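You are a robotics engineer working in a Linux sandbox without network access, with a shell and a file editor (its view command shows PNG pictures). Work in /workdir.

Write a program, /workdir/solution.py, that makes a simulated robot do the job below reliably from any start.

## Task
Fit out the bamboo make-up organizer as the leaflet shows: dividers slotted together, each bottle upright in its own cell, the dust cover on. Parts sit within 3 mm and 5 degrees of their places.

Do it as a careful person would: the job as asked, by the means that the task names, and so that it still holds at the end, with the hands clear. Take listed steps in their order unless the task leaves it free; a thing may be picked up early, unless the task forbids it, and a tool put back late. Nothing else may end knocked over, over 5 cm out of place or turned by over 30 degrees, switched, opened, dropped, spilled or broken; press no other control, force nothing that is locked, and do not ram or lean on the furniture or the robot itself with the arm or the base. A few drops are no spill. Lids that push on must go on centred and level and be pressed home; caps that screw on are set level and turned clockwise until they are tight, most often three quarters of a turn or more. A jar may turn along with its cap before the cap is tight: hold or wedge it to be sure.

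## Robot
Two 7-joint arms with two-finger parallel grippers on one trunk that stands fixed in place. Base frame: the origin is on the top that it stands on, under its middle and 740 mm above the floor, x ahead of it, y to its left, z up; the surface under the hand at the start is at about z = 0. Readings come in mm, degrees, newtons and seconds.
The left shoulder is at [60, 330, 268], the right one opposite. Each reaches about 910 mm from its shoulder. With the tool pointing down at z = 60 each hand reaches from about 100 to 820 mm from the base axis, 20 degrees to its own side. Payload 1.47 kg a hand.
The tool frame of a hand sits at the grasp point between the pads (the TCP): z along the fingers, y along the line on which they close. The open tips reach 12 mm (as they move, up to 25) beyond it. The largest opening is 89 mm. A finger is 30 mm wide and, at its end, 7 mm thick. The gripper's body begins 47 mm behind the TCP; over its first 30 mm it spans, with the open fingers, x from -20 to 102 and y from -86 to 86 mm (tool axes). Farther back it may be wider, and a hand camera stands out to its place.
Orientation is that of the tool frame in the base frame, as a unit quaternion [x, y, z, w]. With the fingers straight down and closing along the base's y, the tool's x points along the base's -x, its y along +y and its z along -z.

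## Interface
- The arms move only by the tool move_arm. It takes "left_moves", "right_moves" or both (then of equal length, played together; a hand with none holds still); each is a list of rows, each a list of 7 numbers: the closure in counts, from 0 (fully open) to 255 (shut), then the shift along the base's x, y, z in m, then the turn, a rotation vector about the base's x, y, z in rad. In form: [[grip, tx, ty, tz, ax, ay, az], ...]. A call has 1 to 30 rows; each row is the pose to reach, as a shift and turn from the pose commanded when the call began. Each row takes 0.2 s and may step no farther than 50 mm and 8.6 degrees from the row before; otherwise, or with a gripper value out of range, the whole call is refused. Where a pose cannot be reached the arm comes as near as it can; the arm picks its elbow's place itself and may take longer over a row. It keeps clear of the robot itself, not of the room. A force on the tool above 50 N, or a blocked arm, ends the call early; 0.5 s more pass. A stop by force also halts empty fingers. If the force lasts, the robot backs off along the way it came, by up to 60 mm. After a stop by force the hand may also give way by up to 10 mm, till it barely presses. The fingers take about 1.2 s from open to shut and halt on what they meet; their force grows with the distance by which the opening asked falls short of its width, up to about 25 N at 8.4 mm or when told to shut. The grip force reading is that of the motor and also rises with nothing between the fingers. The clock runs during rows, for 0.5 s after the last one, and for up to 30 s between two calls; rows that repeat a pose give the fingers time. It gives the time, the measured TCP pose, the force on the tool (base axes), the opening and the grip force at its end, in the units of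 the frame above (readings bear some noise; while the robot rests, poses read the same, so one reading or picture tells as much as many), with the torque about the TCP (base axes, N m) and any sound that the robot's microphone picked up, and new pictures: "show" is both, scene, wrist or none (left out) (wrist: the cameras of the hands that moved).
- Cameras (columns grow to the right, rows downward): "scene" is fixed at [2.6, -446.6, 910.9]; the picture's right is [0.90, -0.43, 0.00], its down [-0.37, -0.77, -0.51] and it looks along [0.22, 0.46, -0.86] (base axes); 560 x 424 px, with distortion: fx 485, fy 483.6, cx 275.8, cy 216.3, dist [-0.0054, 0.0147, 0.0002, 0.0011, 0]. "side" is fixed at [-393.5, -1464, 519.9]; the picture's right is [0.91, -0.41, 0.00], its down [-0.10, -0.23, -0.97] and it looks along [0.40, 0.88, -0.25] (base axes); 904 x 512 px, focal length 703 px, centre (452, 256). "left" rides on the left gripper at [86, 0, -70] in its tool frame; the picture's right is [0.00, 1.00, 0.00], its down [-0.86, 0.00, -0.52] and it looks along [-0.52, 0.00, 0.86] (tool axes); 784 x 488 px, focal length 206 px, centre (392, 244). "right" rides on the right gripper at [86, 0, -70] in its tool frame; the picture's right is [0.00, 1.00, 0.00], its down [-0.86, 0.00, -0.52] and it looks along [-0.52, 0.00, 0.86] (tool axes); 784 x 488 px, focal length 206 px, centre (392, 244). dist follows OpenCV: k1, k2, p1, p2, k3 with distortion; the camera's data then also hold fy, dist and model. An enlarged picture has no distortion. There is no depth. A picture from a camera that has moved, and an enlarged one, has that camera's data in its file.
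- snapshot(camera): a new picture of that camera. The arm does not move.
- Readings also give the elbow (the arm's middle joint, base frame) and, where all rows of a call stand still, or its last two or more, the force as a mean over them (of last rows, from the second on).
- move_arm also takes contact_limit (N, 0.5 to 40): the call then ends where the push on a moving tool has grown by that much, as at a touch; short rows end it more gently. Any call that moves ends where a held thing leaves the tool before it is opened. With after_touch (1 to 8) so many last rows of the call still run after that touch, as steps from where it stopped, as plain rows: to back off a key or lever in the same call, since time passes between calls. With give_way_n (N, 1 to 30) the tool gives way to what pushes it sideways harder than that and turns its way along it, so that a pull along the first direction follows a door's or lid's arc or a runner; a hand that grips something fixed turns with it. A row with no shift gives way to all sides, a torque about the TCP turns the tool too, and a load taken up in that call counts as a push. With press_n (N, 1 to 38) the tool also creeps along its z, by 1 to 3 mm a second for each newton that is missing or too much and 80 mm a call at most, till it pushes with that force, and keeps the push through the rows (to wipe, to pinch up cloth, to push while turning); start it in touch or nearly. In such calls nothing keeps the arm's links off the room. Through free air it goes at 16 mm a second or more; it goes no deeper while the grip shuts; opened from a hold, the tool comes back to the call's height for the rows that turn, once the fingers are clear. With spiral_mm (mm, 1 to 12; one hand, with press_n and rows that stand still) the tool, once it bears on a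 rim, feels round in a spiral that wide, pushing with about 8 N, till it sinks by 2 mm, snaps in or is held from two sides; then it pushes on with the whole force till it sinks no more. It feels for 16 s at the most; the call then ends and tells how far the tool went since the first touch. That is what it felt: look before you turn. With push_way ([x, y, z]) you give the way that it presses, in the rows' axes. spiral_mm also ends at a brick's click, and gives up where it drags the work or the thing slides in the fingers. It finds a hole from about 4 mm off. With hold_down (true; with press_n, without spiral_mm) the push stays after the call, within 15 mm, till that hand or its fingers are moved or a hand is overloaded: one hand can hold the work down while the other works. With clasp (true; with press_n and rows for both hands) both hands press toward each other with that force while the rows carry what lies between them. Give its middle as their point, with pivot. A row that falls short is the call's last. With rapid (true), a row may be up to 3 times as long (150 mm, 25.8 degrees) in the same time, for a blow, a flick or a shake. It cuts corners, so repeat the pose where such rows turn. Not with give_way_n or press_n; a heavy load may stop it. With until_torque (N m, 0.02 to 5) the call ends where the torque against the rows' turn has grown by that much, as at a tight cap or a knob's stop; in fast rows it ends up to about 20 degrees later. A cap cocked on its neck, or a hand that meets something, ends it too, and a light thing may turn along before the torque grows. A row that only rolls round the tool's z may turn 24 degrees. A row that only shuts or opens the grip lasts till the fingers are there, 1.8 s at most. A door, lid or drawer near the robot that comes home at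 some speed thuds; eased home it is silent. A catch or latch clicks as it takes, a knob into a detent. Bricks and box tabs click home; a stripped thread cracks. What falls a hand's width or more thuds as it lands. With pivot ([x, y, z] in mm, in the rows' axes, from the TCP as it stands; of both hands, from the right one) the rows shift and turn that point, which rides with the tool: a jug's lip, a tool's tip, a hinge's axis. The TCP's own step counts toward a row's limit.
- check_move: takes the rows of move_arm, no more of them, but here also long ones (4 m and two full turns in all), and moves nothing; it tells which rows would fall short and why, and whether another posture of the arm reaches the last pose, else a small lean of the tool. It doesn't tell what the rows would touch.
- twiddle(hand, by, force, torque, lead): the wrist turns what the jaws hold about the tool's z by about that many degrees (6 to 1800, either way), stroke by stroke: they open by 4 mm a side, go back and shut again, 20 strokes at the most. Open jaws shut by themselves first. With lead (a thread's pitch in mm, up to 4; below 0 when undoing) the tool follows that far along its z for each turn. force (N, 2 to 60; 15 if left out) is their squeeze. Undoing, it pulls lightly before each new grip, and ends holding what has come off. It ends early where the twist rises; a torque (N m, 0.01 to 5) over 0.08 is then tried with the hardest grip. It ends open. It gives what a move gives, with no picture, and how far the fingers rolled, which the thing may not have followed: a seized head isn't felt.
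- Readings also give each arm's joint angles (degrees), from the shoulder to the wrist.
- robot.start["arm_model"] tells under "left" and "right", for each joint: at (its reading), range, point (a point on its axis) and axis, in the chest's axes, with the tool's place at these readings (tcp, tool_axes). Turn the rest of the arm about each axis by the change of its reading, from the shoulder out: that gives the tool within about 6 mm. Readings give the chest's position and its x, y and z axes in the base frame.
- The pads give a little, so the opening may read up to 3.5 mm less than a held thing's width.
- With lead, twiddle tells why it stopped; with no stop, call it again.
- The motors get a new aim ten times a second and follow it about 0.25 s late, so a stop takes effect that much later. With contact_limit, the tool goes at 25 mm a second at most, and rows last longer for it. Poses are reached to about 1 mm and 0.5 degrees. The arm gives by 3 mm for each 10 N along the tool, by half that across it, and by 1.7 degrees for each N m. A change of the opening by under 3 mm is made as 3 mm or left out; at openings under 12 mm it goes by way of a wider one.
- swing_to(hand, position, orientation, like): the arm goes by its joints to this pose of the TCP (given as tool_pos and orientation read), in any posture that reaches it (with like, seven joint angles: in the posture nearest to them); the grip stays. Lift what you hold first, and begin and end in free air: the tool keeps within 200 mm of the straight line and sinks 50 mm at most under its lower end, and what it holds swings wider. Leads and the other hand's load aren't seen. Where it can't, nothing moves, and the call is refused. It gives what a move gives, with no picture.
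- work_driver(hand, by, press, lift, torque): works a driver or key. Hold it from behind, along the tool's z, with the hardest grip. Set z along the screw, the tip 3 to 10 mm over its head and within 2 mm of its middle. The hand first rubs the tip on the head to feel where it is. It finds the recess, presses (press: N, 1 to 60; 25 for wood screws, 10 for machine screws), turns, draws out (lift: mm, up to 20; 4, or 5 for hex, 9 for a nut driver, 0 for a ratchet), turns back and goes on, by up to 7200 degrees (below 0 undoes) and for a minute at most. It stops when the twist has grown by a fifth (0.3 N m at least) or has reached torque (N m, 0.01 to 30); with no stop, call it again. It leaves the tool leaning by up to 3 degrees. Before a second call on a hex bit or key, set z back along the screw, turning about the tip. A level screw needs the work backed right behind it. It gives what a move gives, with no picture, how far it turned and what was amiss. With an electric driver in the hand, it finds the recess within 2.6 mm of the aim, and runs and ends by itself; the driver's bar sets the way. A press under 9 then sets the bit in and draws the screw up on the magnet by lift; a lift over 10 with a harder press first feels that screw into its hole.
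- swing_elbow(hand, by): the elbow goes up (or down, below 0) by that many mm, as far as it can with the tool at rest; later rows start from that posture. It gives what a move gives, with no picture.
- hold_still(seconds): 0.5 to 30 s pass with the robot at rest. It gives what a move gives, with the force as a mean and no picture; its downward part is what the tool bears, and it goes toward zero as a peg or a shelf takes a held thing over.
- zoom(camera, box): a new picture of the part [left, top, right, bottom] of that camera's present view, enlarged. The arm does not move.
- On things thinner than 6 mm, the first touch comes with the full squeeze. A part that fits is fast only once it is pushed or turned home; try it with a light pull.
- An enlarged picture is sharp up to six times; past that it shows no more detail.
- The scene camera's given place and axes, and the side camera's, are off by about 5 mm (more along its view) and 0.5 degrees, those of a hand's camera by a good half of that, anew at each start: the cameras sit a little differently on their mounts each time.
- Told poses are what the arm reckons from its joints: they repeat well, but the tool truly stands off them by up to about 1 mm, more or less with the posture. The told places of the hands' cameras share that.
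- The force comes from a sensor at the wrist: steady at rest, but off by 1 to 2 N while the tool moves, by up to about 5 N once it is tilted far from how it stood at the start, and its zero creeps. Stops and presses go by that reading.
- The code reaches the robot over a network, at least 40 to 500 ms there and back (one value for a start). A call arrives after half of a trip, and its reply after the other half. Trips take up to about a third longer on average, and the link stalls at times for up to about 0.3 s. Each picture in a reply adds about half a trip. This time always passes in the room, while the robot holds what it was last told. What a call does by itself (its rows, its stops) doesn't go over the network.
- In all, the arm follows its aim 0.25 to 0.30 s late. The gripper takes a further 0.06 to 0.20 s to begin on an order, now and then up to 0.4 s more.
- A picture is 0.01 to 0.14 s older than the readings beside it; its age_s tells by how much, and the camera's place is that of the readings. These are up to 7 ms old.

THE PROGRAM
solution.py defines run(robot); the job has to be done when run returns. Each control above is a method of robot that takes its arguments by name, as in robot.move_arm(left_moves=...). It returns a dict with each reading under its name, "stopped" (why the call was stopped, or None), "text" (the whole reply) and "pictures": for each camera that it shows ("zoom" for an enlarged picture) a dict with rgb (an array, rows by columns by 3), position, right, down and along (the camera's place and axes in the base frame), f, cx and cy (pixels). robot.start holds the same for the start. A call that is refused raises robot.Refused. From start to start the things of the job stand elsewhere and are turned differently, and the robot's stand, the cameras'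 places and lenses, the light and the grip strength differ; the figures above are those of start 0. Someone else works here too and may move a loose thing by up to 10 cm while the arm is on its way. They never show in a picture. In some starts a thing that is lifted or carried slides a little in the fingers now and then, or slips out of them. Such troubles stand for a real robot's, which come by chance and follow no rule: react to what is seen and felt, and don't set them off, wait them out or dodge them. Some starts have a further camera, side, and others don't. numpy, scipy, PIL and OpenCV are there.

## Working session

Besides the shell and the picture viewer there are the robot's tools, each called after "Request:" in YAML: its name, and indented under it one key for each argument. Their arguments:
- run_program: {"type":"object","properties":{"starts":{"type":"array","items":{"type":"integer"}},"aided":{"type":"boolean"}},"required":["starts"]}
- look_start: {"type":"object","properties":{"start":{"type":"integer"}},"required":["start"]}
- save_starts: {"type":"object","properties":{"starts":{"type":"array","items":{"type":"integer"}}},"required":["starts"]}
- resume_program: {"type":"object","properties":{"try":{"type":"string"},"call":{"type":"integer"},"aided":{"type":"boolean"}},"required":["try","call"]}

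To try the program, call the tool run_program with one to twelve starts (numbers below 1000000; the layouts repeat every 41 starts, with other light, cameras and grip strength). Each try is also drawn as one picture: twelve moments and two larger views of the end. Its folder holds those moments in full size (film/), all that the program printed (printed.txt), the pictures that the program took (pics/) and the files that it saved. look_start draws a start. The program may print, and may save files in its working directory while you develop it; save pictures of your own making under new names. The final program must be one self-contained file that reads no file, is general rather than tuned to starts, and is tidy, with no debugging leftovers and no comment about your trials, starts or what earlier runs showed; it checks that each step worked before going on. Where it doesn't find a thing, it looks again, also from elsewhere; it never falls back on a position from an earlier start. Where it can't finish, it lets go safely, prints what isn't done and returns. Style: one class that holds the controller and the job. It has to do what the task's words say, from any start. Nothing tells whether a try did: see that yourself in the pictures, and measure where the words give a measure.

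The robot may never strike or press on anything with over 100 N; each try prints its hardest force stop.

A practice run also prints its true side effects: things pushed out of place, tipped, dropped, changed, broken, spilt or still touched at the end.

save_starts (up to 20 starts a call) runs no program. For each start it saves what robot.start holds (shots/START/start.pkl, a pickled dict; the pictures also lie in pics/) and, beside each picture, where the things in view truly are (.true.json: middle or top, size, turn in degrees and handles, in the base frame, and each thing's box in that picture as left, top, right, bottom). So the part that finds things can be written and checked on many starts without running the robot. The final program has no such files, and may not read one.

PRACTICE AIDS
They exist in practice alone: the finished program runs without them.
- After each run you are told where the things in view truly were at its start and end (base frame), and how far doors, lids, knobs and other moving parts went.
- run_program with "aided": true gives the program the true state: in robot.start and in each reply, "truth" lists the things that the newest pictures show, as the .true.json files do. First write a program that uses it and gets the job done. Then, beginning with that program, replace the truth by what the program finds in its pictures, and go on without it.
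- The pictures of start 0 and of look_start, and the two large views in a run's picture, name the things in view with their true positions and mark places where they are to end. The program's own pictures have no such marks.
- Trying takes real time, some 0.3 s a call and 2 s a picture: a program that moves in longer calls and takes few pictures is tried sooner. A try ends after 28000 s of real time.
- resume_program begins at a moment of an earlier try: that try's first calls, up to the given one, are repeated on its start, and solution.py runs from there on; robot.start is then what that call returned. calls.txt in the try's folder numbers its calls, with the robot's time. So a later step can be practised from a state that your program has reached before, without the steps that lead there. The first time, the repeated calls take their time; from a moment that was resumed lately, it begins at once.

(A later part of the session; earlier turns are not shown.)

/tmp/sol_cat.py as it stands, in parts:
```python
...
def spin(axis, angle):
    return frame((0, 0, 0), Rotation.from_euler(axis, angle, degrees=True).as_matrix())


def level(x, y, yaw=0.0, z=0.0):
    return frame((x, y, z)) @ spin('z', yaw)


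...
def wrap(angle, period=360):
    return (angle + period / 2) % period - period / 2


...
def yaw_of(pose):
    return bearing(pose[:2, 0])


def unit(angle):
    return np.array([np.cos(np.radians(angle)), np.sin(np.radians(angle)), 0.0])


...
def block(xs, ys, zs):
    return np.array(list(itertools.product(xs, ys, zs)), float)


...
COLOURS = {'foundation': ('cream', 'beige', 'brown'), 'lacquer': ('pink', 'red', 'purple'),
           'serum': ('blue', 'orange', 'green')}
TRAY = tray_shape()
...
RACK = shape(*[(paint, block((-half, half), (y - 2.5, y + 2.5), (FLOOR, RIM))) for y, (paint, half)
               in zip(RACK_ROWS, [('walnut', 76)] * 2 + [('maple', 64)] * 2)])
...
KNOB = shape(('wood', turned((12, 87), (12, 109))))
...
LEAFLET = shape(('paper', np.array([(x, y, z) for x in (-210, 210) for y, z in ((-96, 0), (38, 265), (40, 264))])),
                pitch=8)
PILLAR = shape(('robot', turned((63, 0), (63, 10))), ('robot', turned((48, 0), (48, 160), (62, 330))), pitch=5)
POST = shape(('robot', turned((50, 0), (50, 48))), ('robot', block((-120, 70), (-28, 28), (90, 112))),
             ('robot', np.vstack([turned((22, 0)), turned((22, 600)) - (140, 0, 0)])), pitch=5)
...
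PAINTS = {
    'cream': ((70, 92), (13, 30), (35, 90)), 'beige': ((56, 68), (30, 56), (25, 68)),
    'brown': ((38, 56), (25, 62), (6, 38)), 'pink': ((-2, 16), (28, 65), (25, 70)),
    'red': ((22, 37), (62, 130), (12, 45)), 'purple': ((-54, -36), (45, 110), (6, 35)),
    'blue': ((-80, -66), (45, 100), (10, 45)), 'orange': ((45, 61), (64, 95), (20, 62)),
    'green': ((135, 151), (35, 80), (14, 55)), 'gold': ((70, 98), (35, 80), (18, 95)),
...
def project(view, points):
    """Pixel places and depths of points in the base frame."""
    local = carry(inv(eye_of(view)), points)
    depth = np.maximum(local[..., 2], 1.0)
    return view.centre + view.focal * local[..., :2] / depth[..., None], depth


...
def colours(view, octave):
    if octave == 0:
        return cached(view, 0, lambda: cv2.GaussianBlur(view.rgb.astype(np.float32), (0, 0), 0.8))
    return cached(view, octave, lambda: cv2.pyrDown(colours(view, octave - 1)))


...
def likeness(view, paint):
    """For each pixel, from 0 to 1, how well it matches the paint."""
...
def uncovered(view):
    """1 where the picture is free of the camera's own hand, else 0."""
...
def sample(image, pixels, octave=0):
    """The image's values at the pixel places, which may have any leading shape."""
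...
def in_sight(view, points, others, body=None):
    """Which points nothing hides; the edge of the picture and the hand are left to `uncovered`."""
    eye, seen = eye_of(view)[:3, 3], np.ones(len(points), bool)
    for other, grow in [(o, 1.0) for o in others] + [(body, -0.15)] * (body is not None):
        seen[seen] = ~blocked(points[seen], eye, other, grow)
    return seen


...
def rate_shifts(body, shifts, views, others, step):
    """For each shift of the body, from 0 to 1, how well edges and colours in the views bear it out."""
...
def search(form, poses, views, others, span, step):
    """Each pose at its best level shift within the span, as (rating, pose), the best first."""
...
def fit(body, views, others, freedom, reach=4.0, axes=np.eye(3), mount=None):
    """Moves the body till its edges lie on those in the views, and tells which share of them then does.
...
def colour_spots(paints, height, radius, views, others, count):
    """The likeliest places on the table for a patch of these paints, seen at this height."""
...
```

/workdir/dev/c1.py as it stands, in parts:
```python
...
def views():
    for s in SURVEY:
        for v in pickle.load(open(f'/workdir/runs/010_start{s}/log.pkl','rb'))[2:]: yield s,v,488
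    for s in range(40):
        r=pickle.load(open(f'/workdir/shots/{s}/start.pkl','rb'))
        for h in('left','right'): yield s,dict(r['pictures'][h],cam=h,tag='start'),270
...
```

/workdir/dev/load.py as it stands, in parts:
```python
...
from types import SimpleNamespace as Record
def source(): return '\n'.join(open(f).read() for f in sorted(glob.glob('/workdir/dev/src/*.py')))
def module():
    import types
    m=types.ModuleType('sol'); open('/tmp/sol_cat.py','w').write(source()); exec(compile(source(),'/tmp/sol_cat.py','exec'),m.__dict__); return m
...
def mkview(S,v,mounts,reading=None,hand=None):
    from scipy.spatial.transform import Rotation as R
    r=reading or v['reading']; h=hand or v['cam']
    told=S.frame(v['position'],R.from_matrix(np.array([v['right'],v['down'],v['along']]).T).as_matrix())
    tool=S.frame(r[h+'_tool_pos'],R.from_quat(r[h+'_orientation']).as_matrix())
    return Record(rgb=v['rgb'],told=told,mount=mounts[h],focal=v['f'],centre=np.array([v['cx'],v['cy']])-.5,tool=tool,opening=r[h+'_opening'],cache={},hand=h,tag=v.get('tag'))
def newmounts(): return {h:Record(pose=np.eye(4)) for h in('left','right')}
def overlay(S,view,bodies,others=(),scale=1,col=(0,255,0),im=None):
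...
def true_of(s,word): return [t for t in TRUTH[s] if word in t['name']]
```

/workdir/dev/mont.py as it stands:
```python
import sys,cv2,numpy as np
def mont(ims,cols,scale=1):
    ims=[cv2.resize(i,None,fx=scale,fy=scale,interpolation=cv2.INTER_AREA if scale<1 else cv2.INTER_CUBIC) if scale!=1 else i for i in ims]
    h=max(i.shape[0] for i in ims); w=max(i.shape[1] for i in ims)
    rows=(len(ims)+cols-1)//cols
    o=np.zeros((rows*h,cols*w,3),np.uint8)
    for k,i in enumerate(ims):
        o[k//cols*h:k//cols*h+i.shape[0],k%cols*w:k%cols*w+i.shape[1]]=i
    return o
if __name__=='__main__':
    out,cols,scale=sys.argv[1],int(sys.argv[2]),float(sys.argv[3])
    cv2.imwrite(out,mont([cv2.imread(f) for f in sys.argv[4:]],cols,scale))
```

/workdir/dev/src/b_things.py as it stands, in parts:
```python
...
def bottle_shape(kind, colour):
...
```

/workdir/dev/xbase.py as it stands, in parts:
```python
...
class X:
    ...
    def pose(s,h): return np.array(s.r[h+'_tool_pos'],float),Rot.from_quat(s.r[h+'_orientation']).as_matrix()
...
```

```bash
cd /workdir; cat > dev/c4.py <<'E'
import sys,time; sys.path.insert(0,'/workdir/dev')
from load import *
from mont import mont
S=module(); globals().update(S.__dict__)
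shapes={c:(k,bottle_shape(k,c)) for k in COLOURS for c in COLOURS[k]}
def best_views(views,place,others,n=3):
    sc=[]
    for v in views:
        pts=np.array(place)+block((-20,20),(-20,20),(0,30)); uv,d=project(v,pts)
        share=(sample(uncovered(v),uv)*in_sight(v,pts,others)).mean()
        if share>.5: sc.append((share**2*v.focal/d.mean(),v))
    return [v for _,v in sorted(sc,key=lambda x:-x[0])[:n]]
def find(form,paints,height,radius,yaws,span,step,views,others,count=4):
    res=[]
    for spot in colour_spots(paints,height,radius,views,others,count):
        vs=best_views(views,[*spot,height],others)
        if not vs: continue
        F=search(form,[level(*spot,y) for y in yaws],vs,others,span,step)
        b=Record(shape=form,pose=F[0][1]); q=fit(b,vs,others,(8,8,0,0,0,8),step*1.3)
        r=rate_shifts(b,np.zeros((1,3)),vs,others,3)[0]
        res.append((r,q,F[0][0],b))
    return sorted(res,key=lambda x:-x[0])
for s in map(int,sys.argv[1:]):
    L=pickle.load(open(f'/workdir/runs/010_start{s}/log.pkl','rb')); M=newmounts()
    V=[mkview(S,v,M) for v in L]
    poses=[level(*(620*unit(b))[:2],b-90+d) for b in(-30,-10,10,30) for d in range(-60,61,5)]
    F=search(LEAFLET,poses,V[:2],[],150,15)
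    p=max((search(LEAFLET,[p@spin('z',d) for d in(-2,0,2)],V[:2],[],18,6)[0] for _,p in F[:4]),key=lambda x:x[0])[1]
    lf=Record(shape=LEAFLET,pose=p); fit(lf,V[:2],[],(20,20,0,0,0,5),8)
    V=V[2:]
    others=[lf,Record(shape=POST,pose=np.eye(4))]+[Record(shape=PILLAR,pose=level(60,y)) for y in(-330,330)]
    def report(name,res,tr,per):
        if not res: print(s,name,'NONE'); return
        r,q,c,b=res[0]; others.append(b)
        e=b.pose[:2,3]-tr[0]; ey=wrap(yaw_of(b.pose)-tr[1],per) if per else 0
        print(s,'%-7s rate %.2f fit %.2f coarse %.2f err'%(name,r,q,c),e.round(1),'%.1f'%ey,' next',['%.2f/%.2f'%x[:2] for x in res[1:]],'%.1fs'%(time.time()-t0),'BAD' if norm(e)>6 or abs(ey)>5 else '')
    t=true_of(s,'bamboo')[0]; t0=time.time()
    report('tray',find(TRAY,['wood'],30,70,range(0,180,6),30,5,V,others,2),(t['centre'][:2],t['yaw']),180)
    dv=[t for t in true_of(s,'divider') if 'holder' not in t['name']]; t0=time.time()
    report('rack',find(RACK,['maple','walnut'],30,60,range(0,360,6),45,5,V,others,3),(np.mean([t['centre'][:2] for t in dv],0),dv[0]['yaw']),360)
    t=true_of(s,'cover')[0]; t0=time.time()
    report('knob',find(KNOB,['wood'],104,12,[0],12,2,V,others,6),(t['centre'][:2],0),0)
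    for c in('blue','green','purple','red','pink','orange','beige','brown','cream'):
        k,form=shapes[c]; t=true_of(s,c+' '+('nail' if k=='lacquer' else k))[0]; t0=time.time()
        report(c,find(form,[c],25,18,[0] if k=='serum' else range(0,180,20),12,3,V,others),(t['centre'][:2],t['yaw']),0 if k=='serum' else 180)
    cv2.imwrite(f'/tmp/m{s}.png',mont([cv2.dilate(overlay(S,v,others,others),None) for v in V],3,.8))
E
(python3 dev/c4.py 12 26 36 11 23 > /tmp/a.txt & python3 dev/c4.py 4 20 34 6 25 > /tmp/b.txt; wait); cat /tmp/a.txt /tmp/b.txt | cut -c1-150
```

```text
12 tray    rate 0.69 fit 0.75 coarse 0.70 err [ 0.6 -0.5] 0.0  next ['0.34/0.39'] 2.6s 
12 rack    rate 0.34 fit 0.35 coarse 0.44 err [-429.4 -224.8] 77.3  next ['0.33/0.40', '0.30/0.34'] 4.9s BAD
12 knob    rate 0.59 fit 0.41 coarse 0.53 err [0.8 1.6] 0.0  next ['0.52/0.74', '0.50/0.92', '0.44/0.54'] 0.3s 
12 blue    rate 0.73 fit 0.93 coarse 0.70 err [0.  1.1] 0.0  next ['0.32/0.52', '0.26/0.46'] 0.6s 
12 green   rate 0.73 fit 0.83 coarse 0.74 err [-0.1 -0.5] 0.0  next ['0.29/0.56', '0.21/0.48'] 0.4s 
12 purple  rate 0.66 fit 0.94 coarse 0.64 err [-0.8  0. ] -0.6  next ['0.28/0.57', '0.24/0.47'] 0.7s 
12 red     rate 0.66 fit 0.75 coarse 0.65 err [-1.9  0.7] -1.4  next ['0.37/0.53', '0.32/0.61', '0.29/0.41'] 1.1s 
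12 pink    rate 0.68 fit 0.70 coarse 0.67 err [0.  1.4] 4.9  next ['0.37/0.49', '0.33/0.43', '0.31/0.46'] 0.9s 
12 orange  rate 0.71 fit 0.88 coarse 0.67 err [-0.1 -1.5] 0.0  next ['0.37/0.68', '0.20/0.50', '0.18/0.50'] 0.7s 
12 beige   rate 0.73 fit 0.91 coarse 0.71 err [-0.4  0.4] -2.3  next ['0.41/0.46', '0.32/0.56', '0.32/0.76'] 1.1s 
12 brown   rate 0.56 fit 0.82 coarse 0.53 err [-1.  -1.5] -2.0  next ['0.29/0.66', '0.29/0.52', '0.25/0.49'] 0.7s 
12 cream   rate 0.65 fit 0.96 coarse 0.59 err [0.1 0.6] 0.7  next [] 0.7s 
26 tray    rate 0.67 fit 0.81 coarse 0.67 err [1.2 1.8] -0.1  next ['0.25/0.39'] 2.1s 
26 rack    rate 0.35 fit 0.43 coarse 0.40 err [-62.1 555.2] -177.2  next ['0.30/0.16', '0.25/0.21'] 2.9s BAD
26 knob    rate 0.63 fit 0.61 coarse 0.61 err [ 0.8 -3.5] 0.0  next ['0.54/0.85', '0.43/0.45', '0.39/0.40', '0.35/0.24', '0.28/0.51'] 1.0s 
26 blue    rate 0.68 fit 0.83 coarse 0.66 err [1.  1.7] 0.0  next ['0.32/0.41', '0.22/0.35'] 0.7s 
26 green   rate 0.65 fit 0.82 coarse 0.66 err [-3.   0.9] 0.0  next ['0.35/0.35', '0.31/0.32'] 0.3s 
26 purple  rate 0.57 fit 0.66 coarse 0.55 err [-0.3  1.6] 2.4  next ['0.38/0.51', '0.32/0.52'] 1.1s 
26 red     rate 0.56 fit 0.64 coarse 0.55 err [ 3.2 -1. ] -10.1  next ['0.38/0.49', '0.34/0.47', '0.21/0.55'] 0.8s BAD
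26 pink    rate 0.73 fit 0.80 coarse 0.76 err [-2.6  0.6] -1.9  next ['0.31/0.50', '0.29/0.49', '0.25/0.41'] 1.0s 
26 orange  rate 0.63 fit 0.74 coarse 0.61 err [-3.  -0.3] 0.0  next ['0.40/0.51', '0.26/0.56', '0.23/0.42'] 0.6s 
26 beige   rate 0.55 fit 0.71 coarse 0.54 err [-0.6  2.3] -0.6  next ['0.32/0.42', '0.29/0.44', '0.27/0.43'] 1.4s 
26 brown   rate 0.26 fit 0.51 coarse 0.26 err [125.1 402.1] -10.8  next ['0.24/0.60', '0.21/0.56'] 0.6s BAD
26 cream   rate 0.70 fit 0.88 coarse 0.71 err [0.2 2.4] -0.0  next ['0.40/0.42', '0.38/0.45', '0.34/0.57'] 0.6s 
36 tray    rate 0.66 fit 0.79 coarse 0.70 err [-1.7 -0.5] -0.6  next ['0.35/0.34'] 2.5s 
36 rack    rate 0.36 fit 0.33 coarse 0.43 err [146.3 609.2] 162.5  next ['0.36/0.17', '0.33/0.41'] 2.3s BAD
36 knob    rate 0.81 fit 0.81 coarse 0.74 err [ 0.7 -0.4] 0.0  next ['0.42/0.52', '0.40/0.78', '0.35/0.79', '0.30/0.76', '0.29/0.59'] 0.6s 
36 blue    rate 0.71 fit 0.87 coarse 0.69 err [-0.2  0.6] 0.0  next ['0.43/0.63', '0.35/0.51'] 0.5s 
36 green   rate 0.74 fit 0.96 coarse 0.72 err [-1.1  1.1] 0.0  next ['0.28/0.46', '0.26/0.53'] 0.3s 
36 purple  rate 0.70 fit 0.97 coarse 0.63 err [-0.9 -0.3] 2.8  next ['0.36/0.57', '0.29/0.55'] 0.6s 
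36 red     rate 0.74 fit 0.86 coarse 0.71 err [ 0.2 -0.2] 1.0  next ['0.34/0.52', '0.26/0.48'] 0.9s 
36 pink    rate 0.72 fit 0.96 coarse 0.68 err [-0.6  0.5] 0.6  next ['0.34/0.34'] 0.5s 
36 orange  rate 0.71 fit 0.99 coarse 0.71 err [-0.5 -0.5] 0.0  next ['0.38/0.62', '0.32/0.60', '0.28/0.49'] 0.8s 
36 beige   rate 0.70 fit 0.86 coarse 0.66 err [-0.6  0.1] -1.1  next ['0.44/0.61', '0.41/0.55', '0.35/0.45'] 1.0s 
36 brown   rate 0.59 fit 0.64 coarse 0.60 err [-0.2  2.7] -4.8  next ['0.27/0.60', '0.24/0.48', '0.24/0.47'] 0.8s 
36 cream   rate 0.70 fit 0.70 coarse 0.70 err [0.8 0.4] -2.3  next ['0.57/0.77'] 0.9s 
11 tray    rate 0.62 fit 0.59 coarse 0.62 err [2.8 1.1] -2.2  next ['0.27/0.32'] 2.0s 
11 rack    rate 0.41 fit 0.45 coarse 0.47 err [-525.5 -310.7] -103.2  next ['0.36/0.41', '0.23/0.19'] 3.7s BAD
11 knob    rate 0.75 fit 0.86 coarse 0.74 err [-1.  -3.4] 0.0  next ['0.44/0.35', '0.40/0.36', '0.31/0.65', '0.29/0.52', '0.23/0.48'] 0.5s 
11 blue    rate 0.65 fit 0.74 coarse 0.65 err [ 1.2 -0.7] 0.0  next ['0.46/0.61', '0.35/0.57'] 0.3s 
11 green   rate 0.59 fit 0.70 coarse 0.59 err [-0.4  0.4] 0.0  next ['0.31/0.54', '0.27/0.48'] 0.3s 
11 purple  rate 0.63 fit 0.80 coarse 0.63 err [0.7 1.1] -1.6  next ['0.26/0.47'] 0.5s 
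11 red     rate 0.71 fit 0.70 coarse 0.71 err [-1.6  3.1] -0.5  next ['0.45/0.43', '0.38/0.46'] 0.6s 
11 pink    rate 0.59 fit 0.64 coarse 0.59 err [-0.3  0.1] 12.2  next ['0.40/0.47', '0.32/0.43'] 0.7s BAD
11 orange  rate 0.65 fit 0.73 coarse 0.69 err [ 0.6 -1.8] 0.0  next ['0.26/0.57', '0.20/0.48'] 0.7s 
11 beige   rate 0.54 fit 0.72 coarse 0.52 err [ 0.2 -2.5] -0.2  next ['0.35/0.47', '0.30/0.43', '0.30/0.38'] 1.0s 
11 brown   rate 0.52 fit 0.83 coarse 0.56 err [5.9 2.4] 88.3  next ['0.27/0.60', '0.27/0.42', '0.26/0.53'] 1.2s BAD
11 cream   rate 0.53 fit 0.62 coarse 0.51 err [-174.5  902.4] -79.4  next ['0.37/0.43'] 0.4s BAD
23 tray    rate 0.66 fit 0.66 coarse 0.68 err [ 2.3 -1.4] 2.1  next ['0.23/0.39'] 2.1s 
23 rack    rate 0.34 fit 0.41 coarse 0.42 err [-368.5 -431.4] -101.5  next ['0.34/0.28', '0.30/0.31'] 5.0s BAD
23 knob    rate 0.66 fit 0.54 coarse 0.60 err [-1.6  1.2] 0.0  next ['0.51/0.73', '0.45/0.52', '0.38/0.69', '0.38/0.69'] 0.4s 
23 blue    rate 0.69 fit 0.64 coarse 0.69 err [-1.1 -0.5] 0.0  next ['0.39/0.50', '0.32/0.50'] 0.5s 
23 green   rate 0.67 fit 0.86 coarse 0.65 err [0.8 1.4] 0.0  next ['0.40/0.59', '0.26/0.44', '0.25/0.44'] 0.7s 
23 purple  rate 0.67 fit 0.87 coarse 0.64 err [ 1.5 -0.4] -3.8  next ['0.38/0.49', '0.32/0.55', '0.26/0.49'] 1.1s 
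23 red     rate 0.69 fit 0.69 coarse 0.64 err [-0.1 -0.6] -0.2  next ['0.34/0.46', '0.29/0.53'] 0.9s 
23 pink    rate 0.82 fit 0.95 coarse 0.78 err [1.9 0.2] -1.0  next ['0.44/0.45', '0.29/0.50'] 0.8s 
23 orange  rate 0.68 fit 0.79 coarse 0.68 err [ 2.7 -0.9] 0.0  next ['0.46/0.46', '0.31/0.65', '0.27/0.42'] 0.5s 
23 beige   rate 0.68 fit 0.85 coarse 0.65 err [-0.4  0.4] 1.4  next ['0.54/0.97', '0.32/0.56', '0.27/0.47'] 1.2s 
23 brown   rate 0.68 fit 0.96 coarse 0.68 err [-0.5  1.1] -1.2  next ['0.51/0.53', '0.20/0.49', '0.19/0.42'] 1.0s 
23 cream   rate 0.71 fit 0.88 coarse 0.71 err [-0.6  0.9] -1.7  next ['0.48/0.46', '0.41/0.51'] 0.6s 
4 tray    rate 0.67 fit 0.62 coarse 0.67 err [2.1 0.6] -2.7  next ['0.24/0.24'] 2.0s 
4 rack    rate 0.34 fit 0.31 coarse 0.37 err [-47.4 518.4] -134.4  next ['0.28/0.34', '0.27/0.39'] 2.9s BAD
4 knob    rate 0.63 fit 0.55 coarse 0.58 err [ 0.  -0.3] 0.0  next ['0.39/0.36', '0.38/0.37', '0.30/0.59', '0.29/0.57', '0.21/0.57'] 0.5s 
4 blue    rate 0.59 fit 0.54 coarse 0.59 err [ 0.1 -0.8] 0.0  next ['0.30/0.48', '0.22/0.40', '0.19/0.44'] 0.5s 
4 green   rate 0.58 fit 0.71 coarse 0.60 err [ 0.5 -3.7] 0.0  next ['0.43/0.63', '0.22/0.46', '0.19/0.38'] 0.5s 
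4 purple  rate 0.70 fit 0.86 coarse 0.66 err [ 1.7 -4. ] 4.8  next ['0.34/0.40', '0.30/0.54', '0.18/0.38'] 0.9s 
4 red     rate 0.60 fit 0.63 coarse 0.58 err [-0.7 -1. ] 6.3  next ['0.32/0.60', '0.30/0.49'] 0.8s BAD
4 pink    rate 0.61 fit 0.62 coarse 0.62 err [-0.3 -3.4] 7.0  next ['0.39/0.49', '0.27/0.40', '0.24/0.43'] 1.2s BAD
4 orange  rate 0.63 fit 0.66 coarse 0.60 err [ 3.4 -2.1] 0.0  next ['0.37/0.62', '0.29/0.55', '0.28/0.46'] 0.6s 
4 beige   rate 0.66 fit 0.70 coarse 0.62 err [ 1.8 -2.8] -1.0  next ['0.40/0.40', '0.36/0.41', '0.35/0.57'] 1.1s 
4 brown   rate 0.57 fit 0.81 coarse 0.56 err [ 1.4 -3.3] 4.1  next ['0.28/0.54', '0.25/0.52', '0.21/0.39'] 1.1s 
4 cream   rate 0.75 fit 0.85 coarse 0.74 err [-3.2 -0.7] 1.1  next [] 0.9s 
20 tray    rate 0.66 fit 0.73 coarse 0.66 err [3.4 3.2] 0.5  next ['0.28/0.35'] 2.0s 
20 rack    rate 0.39 fit 0.40 coarse 0.39 err [  134.  -1024.1] -139.9  next ['0.29/0.46', '0.19/0.28'] 4.0s BAD
20 knob    rate 0.50 fit 0.50 coarse 0.48 err [3.4 5.1] 0.0  next ['0.45/0.46', '0.44/0.89', '0.36/0.33', '0.34/0.30', '0.25/0.48'] 0.9s BAD
20 blue    rate 0.57 fit 0.66 coarse 0.56 err [-0.   0.5] 0.0  next ['0.24/0.43', '0.21/0.46'] 0.9s 
20 green   rate 0.63 fit 0.72 coarse 0.62 err [1.8 1.8] 0.0  next ['0.38/0.53', '0.34/0.60', '0.20/0.54'] 0.8s 
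20 purple  rate 0.55 fit 0.61 coarse 0.56 err [ 2.9 -2.4] 1.1  next ['0.36/0.57', '0.26/0.46', '0.24/0.50'] 1.0s 
20 red     rate 0.60 fit 0.60 coarse 0.60 err [ 2.8 -1. ] -3.9  next ['0.32/0.46', '0.31/0.46', '0.29/0.51'] 0.9s 
20 pink    rate 0.69 fit 0.70 coarse 0.68 err [-0.7  0.8] 1.2  next ['0.57/0.53', '0.44/0.44'] 1.0s 
20 orange  rate 0.69 fit 0.89 coarse 0.66 err [0.1 2.8] 0.0  next ['0.35/0.55', '0.22/0.47', '0.21/0.42'] 0.7s 
20 beige   rate 0.60 fit 0.72 coarse 0.60 err [ 2.1 -2.3] -3.4  next ['0.39/0.55', '0.21/0.52', '0.18/0.43'] 1.4s 
20 brown   rate 0.56 fit 0.60 coarse 0.54 err [0.8 1.4] 4.0  next ['0.32/0.53', '0.19/0.53', '0.18/0.48'] 1.0s 
20 cream   rate 0.64 fit 0.65 coarse 0.66 err [ 4.6 -0.8] -6.1  next ['0.44/0.63', '0.36/0.45'] 0.5s BAD
34 tray    rate 0.70 fit 0.72 coarse 0.68 err [-1.8 -3. ] -0.3  next ['0.23/0.32'] 1.8s 
34 rack    rate 0.39 fit 0.43 coarse 0.44 err [-534.1 -340.7] -79.5  next ['0.37/0.39'] 1.7s BAD
34 knob    rate 0.54 fit 0.45 coarse 0.50 err [2.8 3.1] 0.0  next ['0.35/0.68', '0.33/0.50', '0.30/0.51', '0.23/0.32'] 0.6s 
34 blue    rate 0.67 fit 0.79 coarse 0.66 err [ 0.2 -1.8] 0.0  next ['0.29/0.52', '0.23/0.43', '0.22/0.58'] 0.8s 
34 green   rate 0.70 fit 0.66 coarse 0.68 err [ 0.2 -1.8] 0.0  next ['0.31/0.54', '0.30/0.54'] 0.4s 
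34 purple  rate 0.53 fit 0.62 coarse 0.53 err [-2.4  0. ] -6.1  next ['0.29/0.27', '0.29/0.43', '0.23/0.39'] 0.8s BAD
34 red     rate 0.65 fit 0.66 coarse 0.64 err [ 1.3 -0.4] 3.6  next ['0.37/0.49', '0.37/0.48', '0.28/0.38'] 1.2s 
34 pink    rate 0.72 fit 0.71 coarse 0.71 err [-0.9 -0.5] -1.0  next ['0.47/0.45', '0.28/0.40', '0.27/0.43'] 1.0s 
34 orange  rate 0.56 fit 0.73 coarse 0.54 err [-0.   0.3] 0.0  next ['0.34/0.55', '0.20/0.43'] 0.5s 
34 beige   rate 0.70 fit 0.97 coarse 0.62 err [-2.   1.1] 0.4  next ['0.47/0.61', '0.34/0.38', '0.26/0.43'] 1.1s 
34 brown   rate 0.50 fit 0.73 coarse 0.50 err [-0.6 -1.7] 8.1  next ['0.29/0.43', '0.22/0.37'] 0.7s BAD
34 cream   rate 0.76 fit 0.73 coarse 0.76 err [ 1.3 -1.4] -4.4  next ['0.55/0.57'] 0.5s 
6 tray    rate 0.69 fit 0.65 coarse 0.70 err [3.3 3.4] -2.4  next ['0.25/0.43'] 1.8s 
6 rack    rate 0.38 fit 0.46 coarse 0.43 err [  38.4 -188.7] -70.5  next ['0.38/0.32', '0.30/0.46'] 5.0s BAD
6 knob    rate 0.74 fit 0.66 coarse 0.72 err [-1.1  0.8] 0.0  next ['0.48/0.87', '0.42/0.70', '0.41/0.51', '0.38/0.49', '0.35/0.58'] 0.6s 
6 blue    rate 0.61 fit 0.66 coarse 0.64 err [-2.8  1.7] 0.0  next ['0.32/0.39', '0.22/0.30', '0.19/0.34'] 0.5s 
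6 green   rate 0.66 fit 0.74 coarse 0.66 err [-1.7  0.8] 0.0  next ['0.39/0.48', '0.32/0.45'] 0.4s 
6 purple  rate 0.54 fit 0.56 coarse 0.51 err [-2.   1.5] 1.4  next ['0.47/0.56', '0.37/0.47'] 0.8s 
6 red     rate 0.69 fit 0.67 coarse 0.65 err [-0.8  1.9] 5.7  next ['0.41/0.48', '0.32/0.37'] 0.9s BAD
6 pink    rate 0.77 fit 0.77 coarse 0.75 err [-1.9  1.7] -4.0  next ['0.45/0.47', '0.36/0.53', '0.23/0.37'] 1.0s 
6 orange  rate 0.71 fit 0.69 coarse 0.71 err [-1.2  1.4] 0.0  next ['0.37/0.58', '0.36/0.57', '0.34/0.54'] 0.8s 
6 beige   rate 0.57 fit 0.70 coarse 0.56 err [ 1.5 -2.2] 2.6  next ['0.54/0.71', '0.38/0.44', '0.34/0.51'] 0.9s 
6 brown   rate 0.53 fit 0.64 coarse 0.50 err [-1.   2.7] 1.7  next ['0.47/0.65', '0.28/0.43', '0.27/0.57'] 0.9s 
6 cream   rate 0.80 fit 0.77 coarse 0.79 err [-1.5  2.6] 0.9  next ['0.61/0.74'] 0.6s 
25 tray    rate 0.71 fit 0.66 coarse 0.70 err [1.4 1.2] -0.4  next ['0.24/0.39'] 2.2s 
25 rack    rate 0.38 fit 0.40 coarse 0.43 err [-328.7  -34.5] 78.6  next ['0.36/0.50', '0.27/0.42'] 2.7s BAD
25 knob    rate 0.66 fit 0.56 coarse 0.59 err [ 1.2 -3.9] 0.0  next ['0.37/0.48', '0.21/0.29'] 0.6s 
25 blue    rate 0.65 fit 0.77 coarse 0.61 err [-1.9 -2. ] 0.0  next ['0.29/0.47', '0.24/0.48', '0.21/0.43'] 0.5s 
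25 green   rate 0.65 fit 0.83 coarse 0.64 err [1.6 0.6] 0.0  next ['0.25/0.42', '0.23/0.43', '0.18/0.41'] 0.4s 
25 purple  rate 0.62 fit 0.85 coarse 0.54 err [-0.2 -0.2] -3.3  next ['0.39/0.57', '0.33/0.49', '0.31/0.55'] 1.1s 
25 red     rate 0.67 fit 0.62 coarse 0.66 err [-0.8  1.5] 3.6  next ['0.40/0.47', '0.30/0.51', '0.28/0.44'] 1.1s 
25 pink    rate 0.63 fit 0.78 coarse 0.60 err [ 0.2 -1.7] 0.4  next ['0.45/0.53', '0.34/0.46', '0.31/0.44'] 1.0s 
25 orange  rate 0.67 fit 0.81 coarse 0.68 err [ 0.1 -2.1] 0.0  next ['0.38/0.70', '0.35/0.52', '0.14/0.36'] 0.5s 
25 beige   rate 0.56 fit 0.83 coarse 0.55 err [ 0. -0.] 1.3  next ['0.35/0.56', '0.27/0.69', '0.18/0.50'] 0.8s 
25 brown   rate 0.63 fit 0.81 coarse 0.60 err [0.2 1.6] -4.9  next ['0.31/0.61', '0.26/0.56', '0.17/0.46'] 0.9s 
25 cream   rate 0.69 fit 0.75 coarse 0.70 err [2.1 0.3] 0.3  next ['0.45/0.47', '0.30/0.32', '0.28/0.30'] 0.5s 
```

```bash
cd /workdir; cat > dev/c5.py <<'E'
import sys,time; sys.path.insert(0,'/workdir/dev')
from load import *
from mont import mont
S=module(); globals().update(S.__dict__)
S.PAINTS['table']=((-170,-60),(0,16),(22,66))
ims=[]
for s in map(int,sys.argv[1:]):
    L=pickle.load(open(f'/workdir/runs/010_start{s}/log.pkl','rb')); M=newmounts()
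    V=[mkview(S,v,M) for v in L][2:]
    xs,ys=np.arange(-200,800,4.),np.arange(-750,750,4.)
    def ortho(fn,z):
        g=block(xs,ys,[z]); tot=0;seen=0
        for v in V:
            uv,d=project(v,g); w=sample(uncovered(v),uv)*(d<700); tot=tot+w*sample(fn(v),uv); seen=seen+w
        return (tot/np.maximum(seen,1)).reshape(len(xs),len(ys))[::-1,::-1]
    def table(v):
        l,a,b=cv2.split(cv2.cvtColor(colours(v,0)/255,cv2.COLOR_RGB2Lab))
        return np.clip((7-b)/3,0,1)*(np.hypot(a,b)<14)*(l>22)*(l<70)
    ims+=[(255*np.dstack([ortho(table,0),ortho(lambda v:likeness(v,'maple'),30),ortho(lambda v:likeness(v,'walnut'),30)])).astype(np.uint8)]
    dv=[t for t in true_of(s,'divider') if 'holder' not in t['name']]
    b=Record(shape=RACK,pose=level(*np.mean([t['centre'][:2] for t in dv],0),dv[0]['yaw']))
    print(s,[ '%.2f'%rate_shifts(b,np.zeros((1,3)),[v],[],5)[0] for v in V])
cv2.imwrite('/tmp/m.png',mont(ims,5,1))
E
python3 dev/c5.py 12 26 36 11 23 4 20 34 6 25
```

```text
12 ['0.65', '0.00', '0.59', '0.62', '0.00', '0.00', '0.00', '0.00']
26 ['0.42', '0.00', '0.60', '0.71', '0.10', '0.00', '0.59', '0.69']
36 ['0.00', '0.00', '0.69', '0.23', '0.73', '0.00', '0.66', '0.74']
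11 ['0.49', '0.12', '0.56', '0.75', '0.02', '0.00', '0.62', '0.70']
23 ['0.77', '0.00', '0.63', '0.66', '0.00', '0.00', '0.00', '0.01']
4 ['0.64', '0.00', '0.64', '0.67', '0.00', '0.00', '0.33', '0.53']
20 ['0.62', '0.26', '0.65', '0.46', '0.00', '0.00', '0.00', '0.00']
34 ['0.63', '0.77', '0.55', '0.68', '0.02', '0.00', '0.78', '0.79']
6 ['0.70', '0.00', '0.74', '0.70', '0.00', '0.00', '0.00', '0.00']
25 ['0.06', '0.00', '0.49', '0.24', '0.48', '0.00', '0.68', '0.69']
```

View /tmp/m.png

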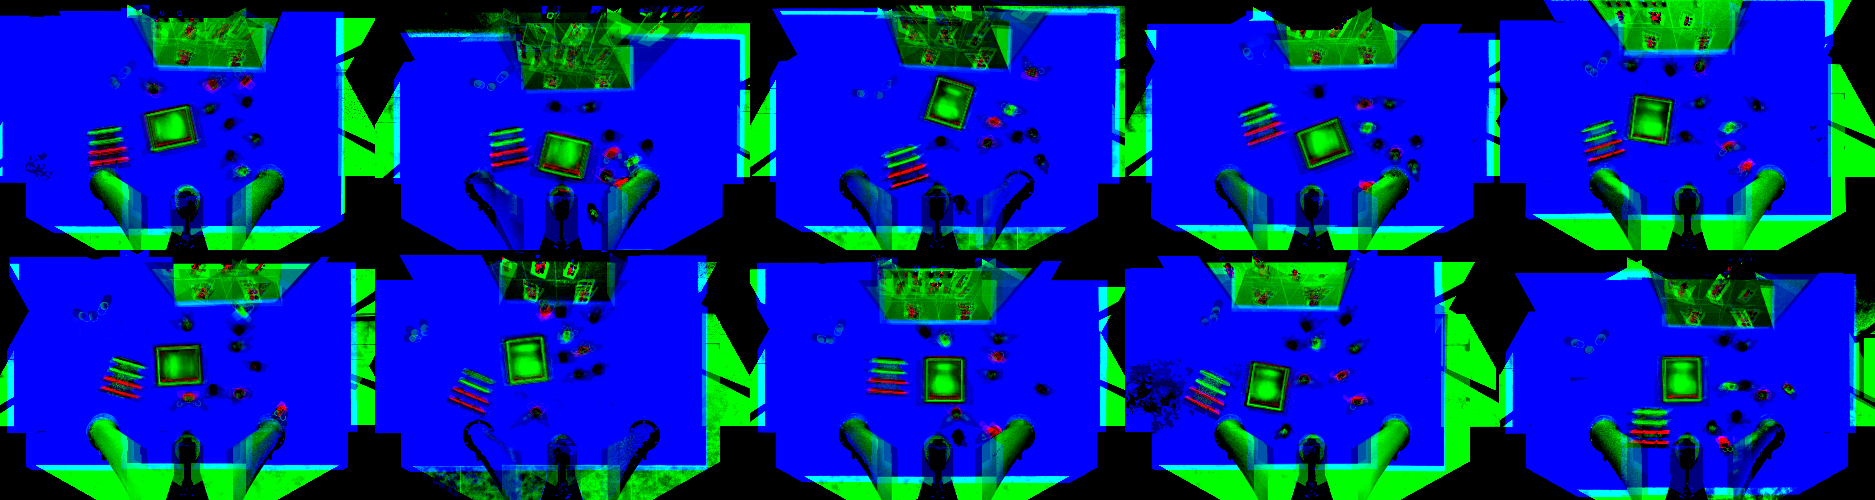

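```bash
cd /workdir; python3 - <<'E'
import sys; sys.path.insert(0,'/workdir/dev')
from load import *
from mont import mont
S=module()
L=pickle.load(open('runs/006_start0/log.pkl','rb'))
ims=[]
for i in (17,18,19):
    v=L[i]; print(i,v['tag'],v['f'],v['rgb'].shape,np.round(v['position']),v['reading']['left_tool_pos'])
    im=v['rgb'][...,::-1].astype(np.float32)
    ims.append(im.astype(np.uint8))
for i in (17,18,19):
    im=L[i]['rgb'][...,::-1].astype(np.float32)
    d=cv2.GaussianBlur(im,(0,0),.8)-cv2.GaussianBlur(im,(0,0),8)
    ims.append(np.clip(128+d*8,0,255).astype(np.uint8))
cv2.imwrite('/tmp/m.png',mont(ims,3,.8))
E
```

```text
17 cover 303.4 (488, 784, 3) [561. 354. 260.] [516.9, 279.1, 189.7]
18 cover 297.1 (488, 784, 3) [610. 248. 260.] [535.8, 292.2, 190.3]
19 cover 398.1 (488, 784, 3) [558. 175. 240.] [536.6, 257.9, 169.7]
```

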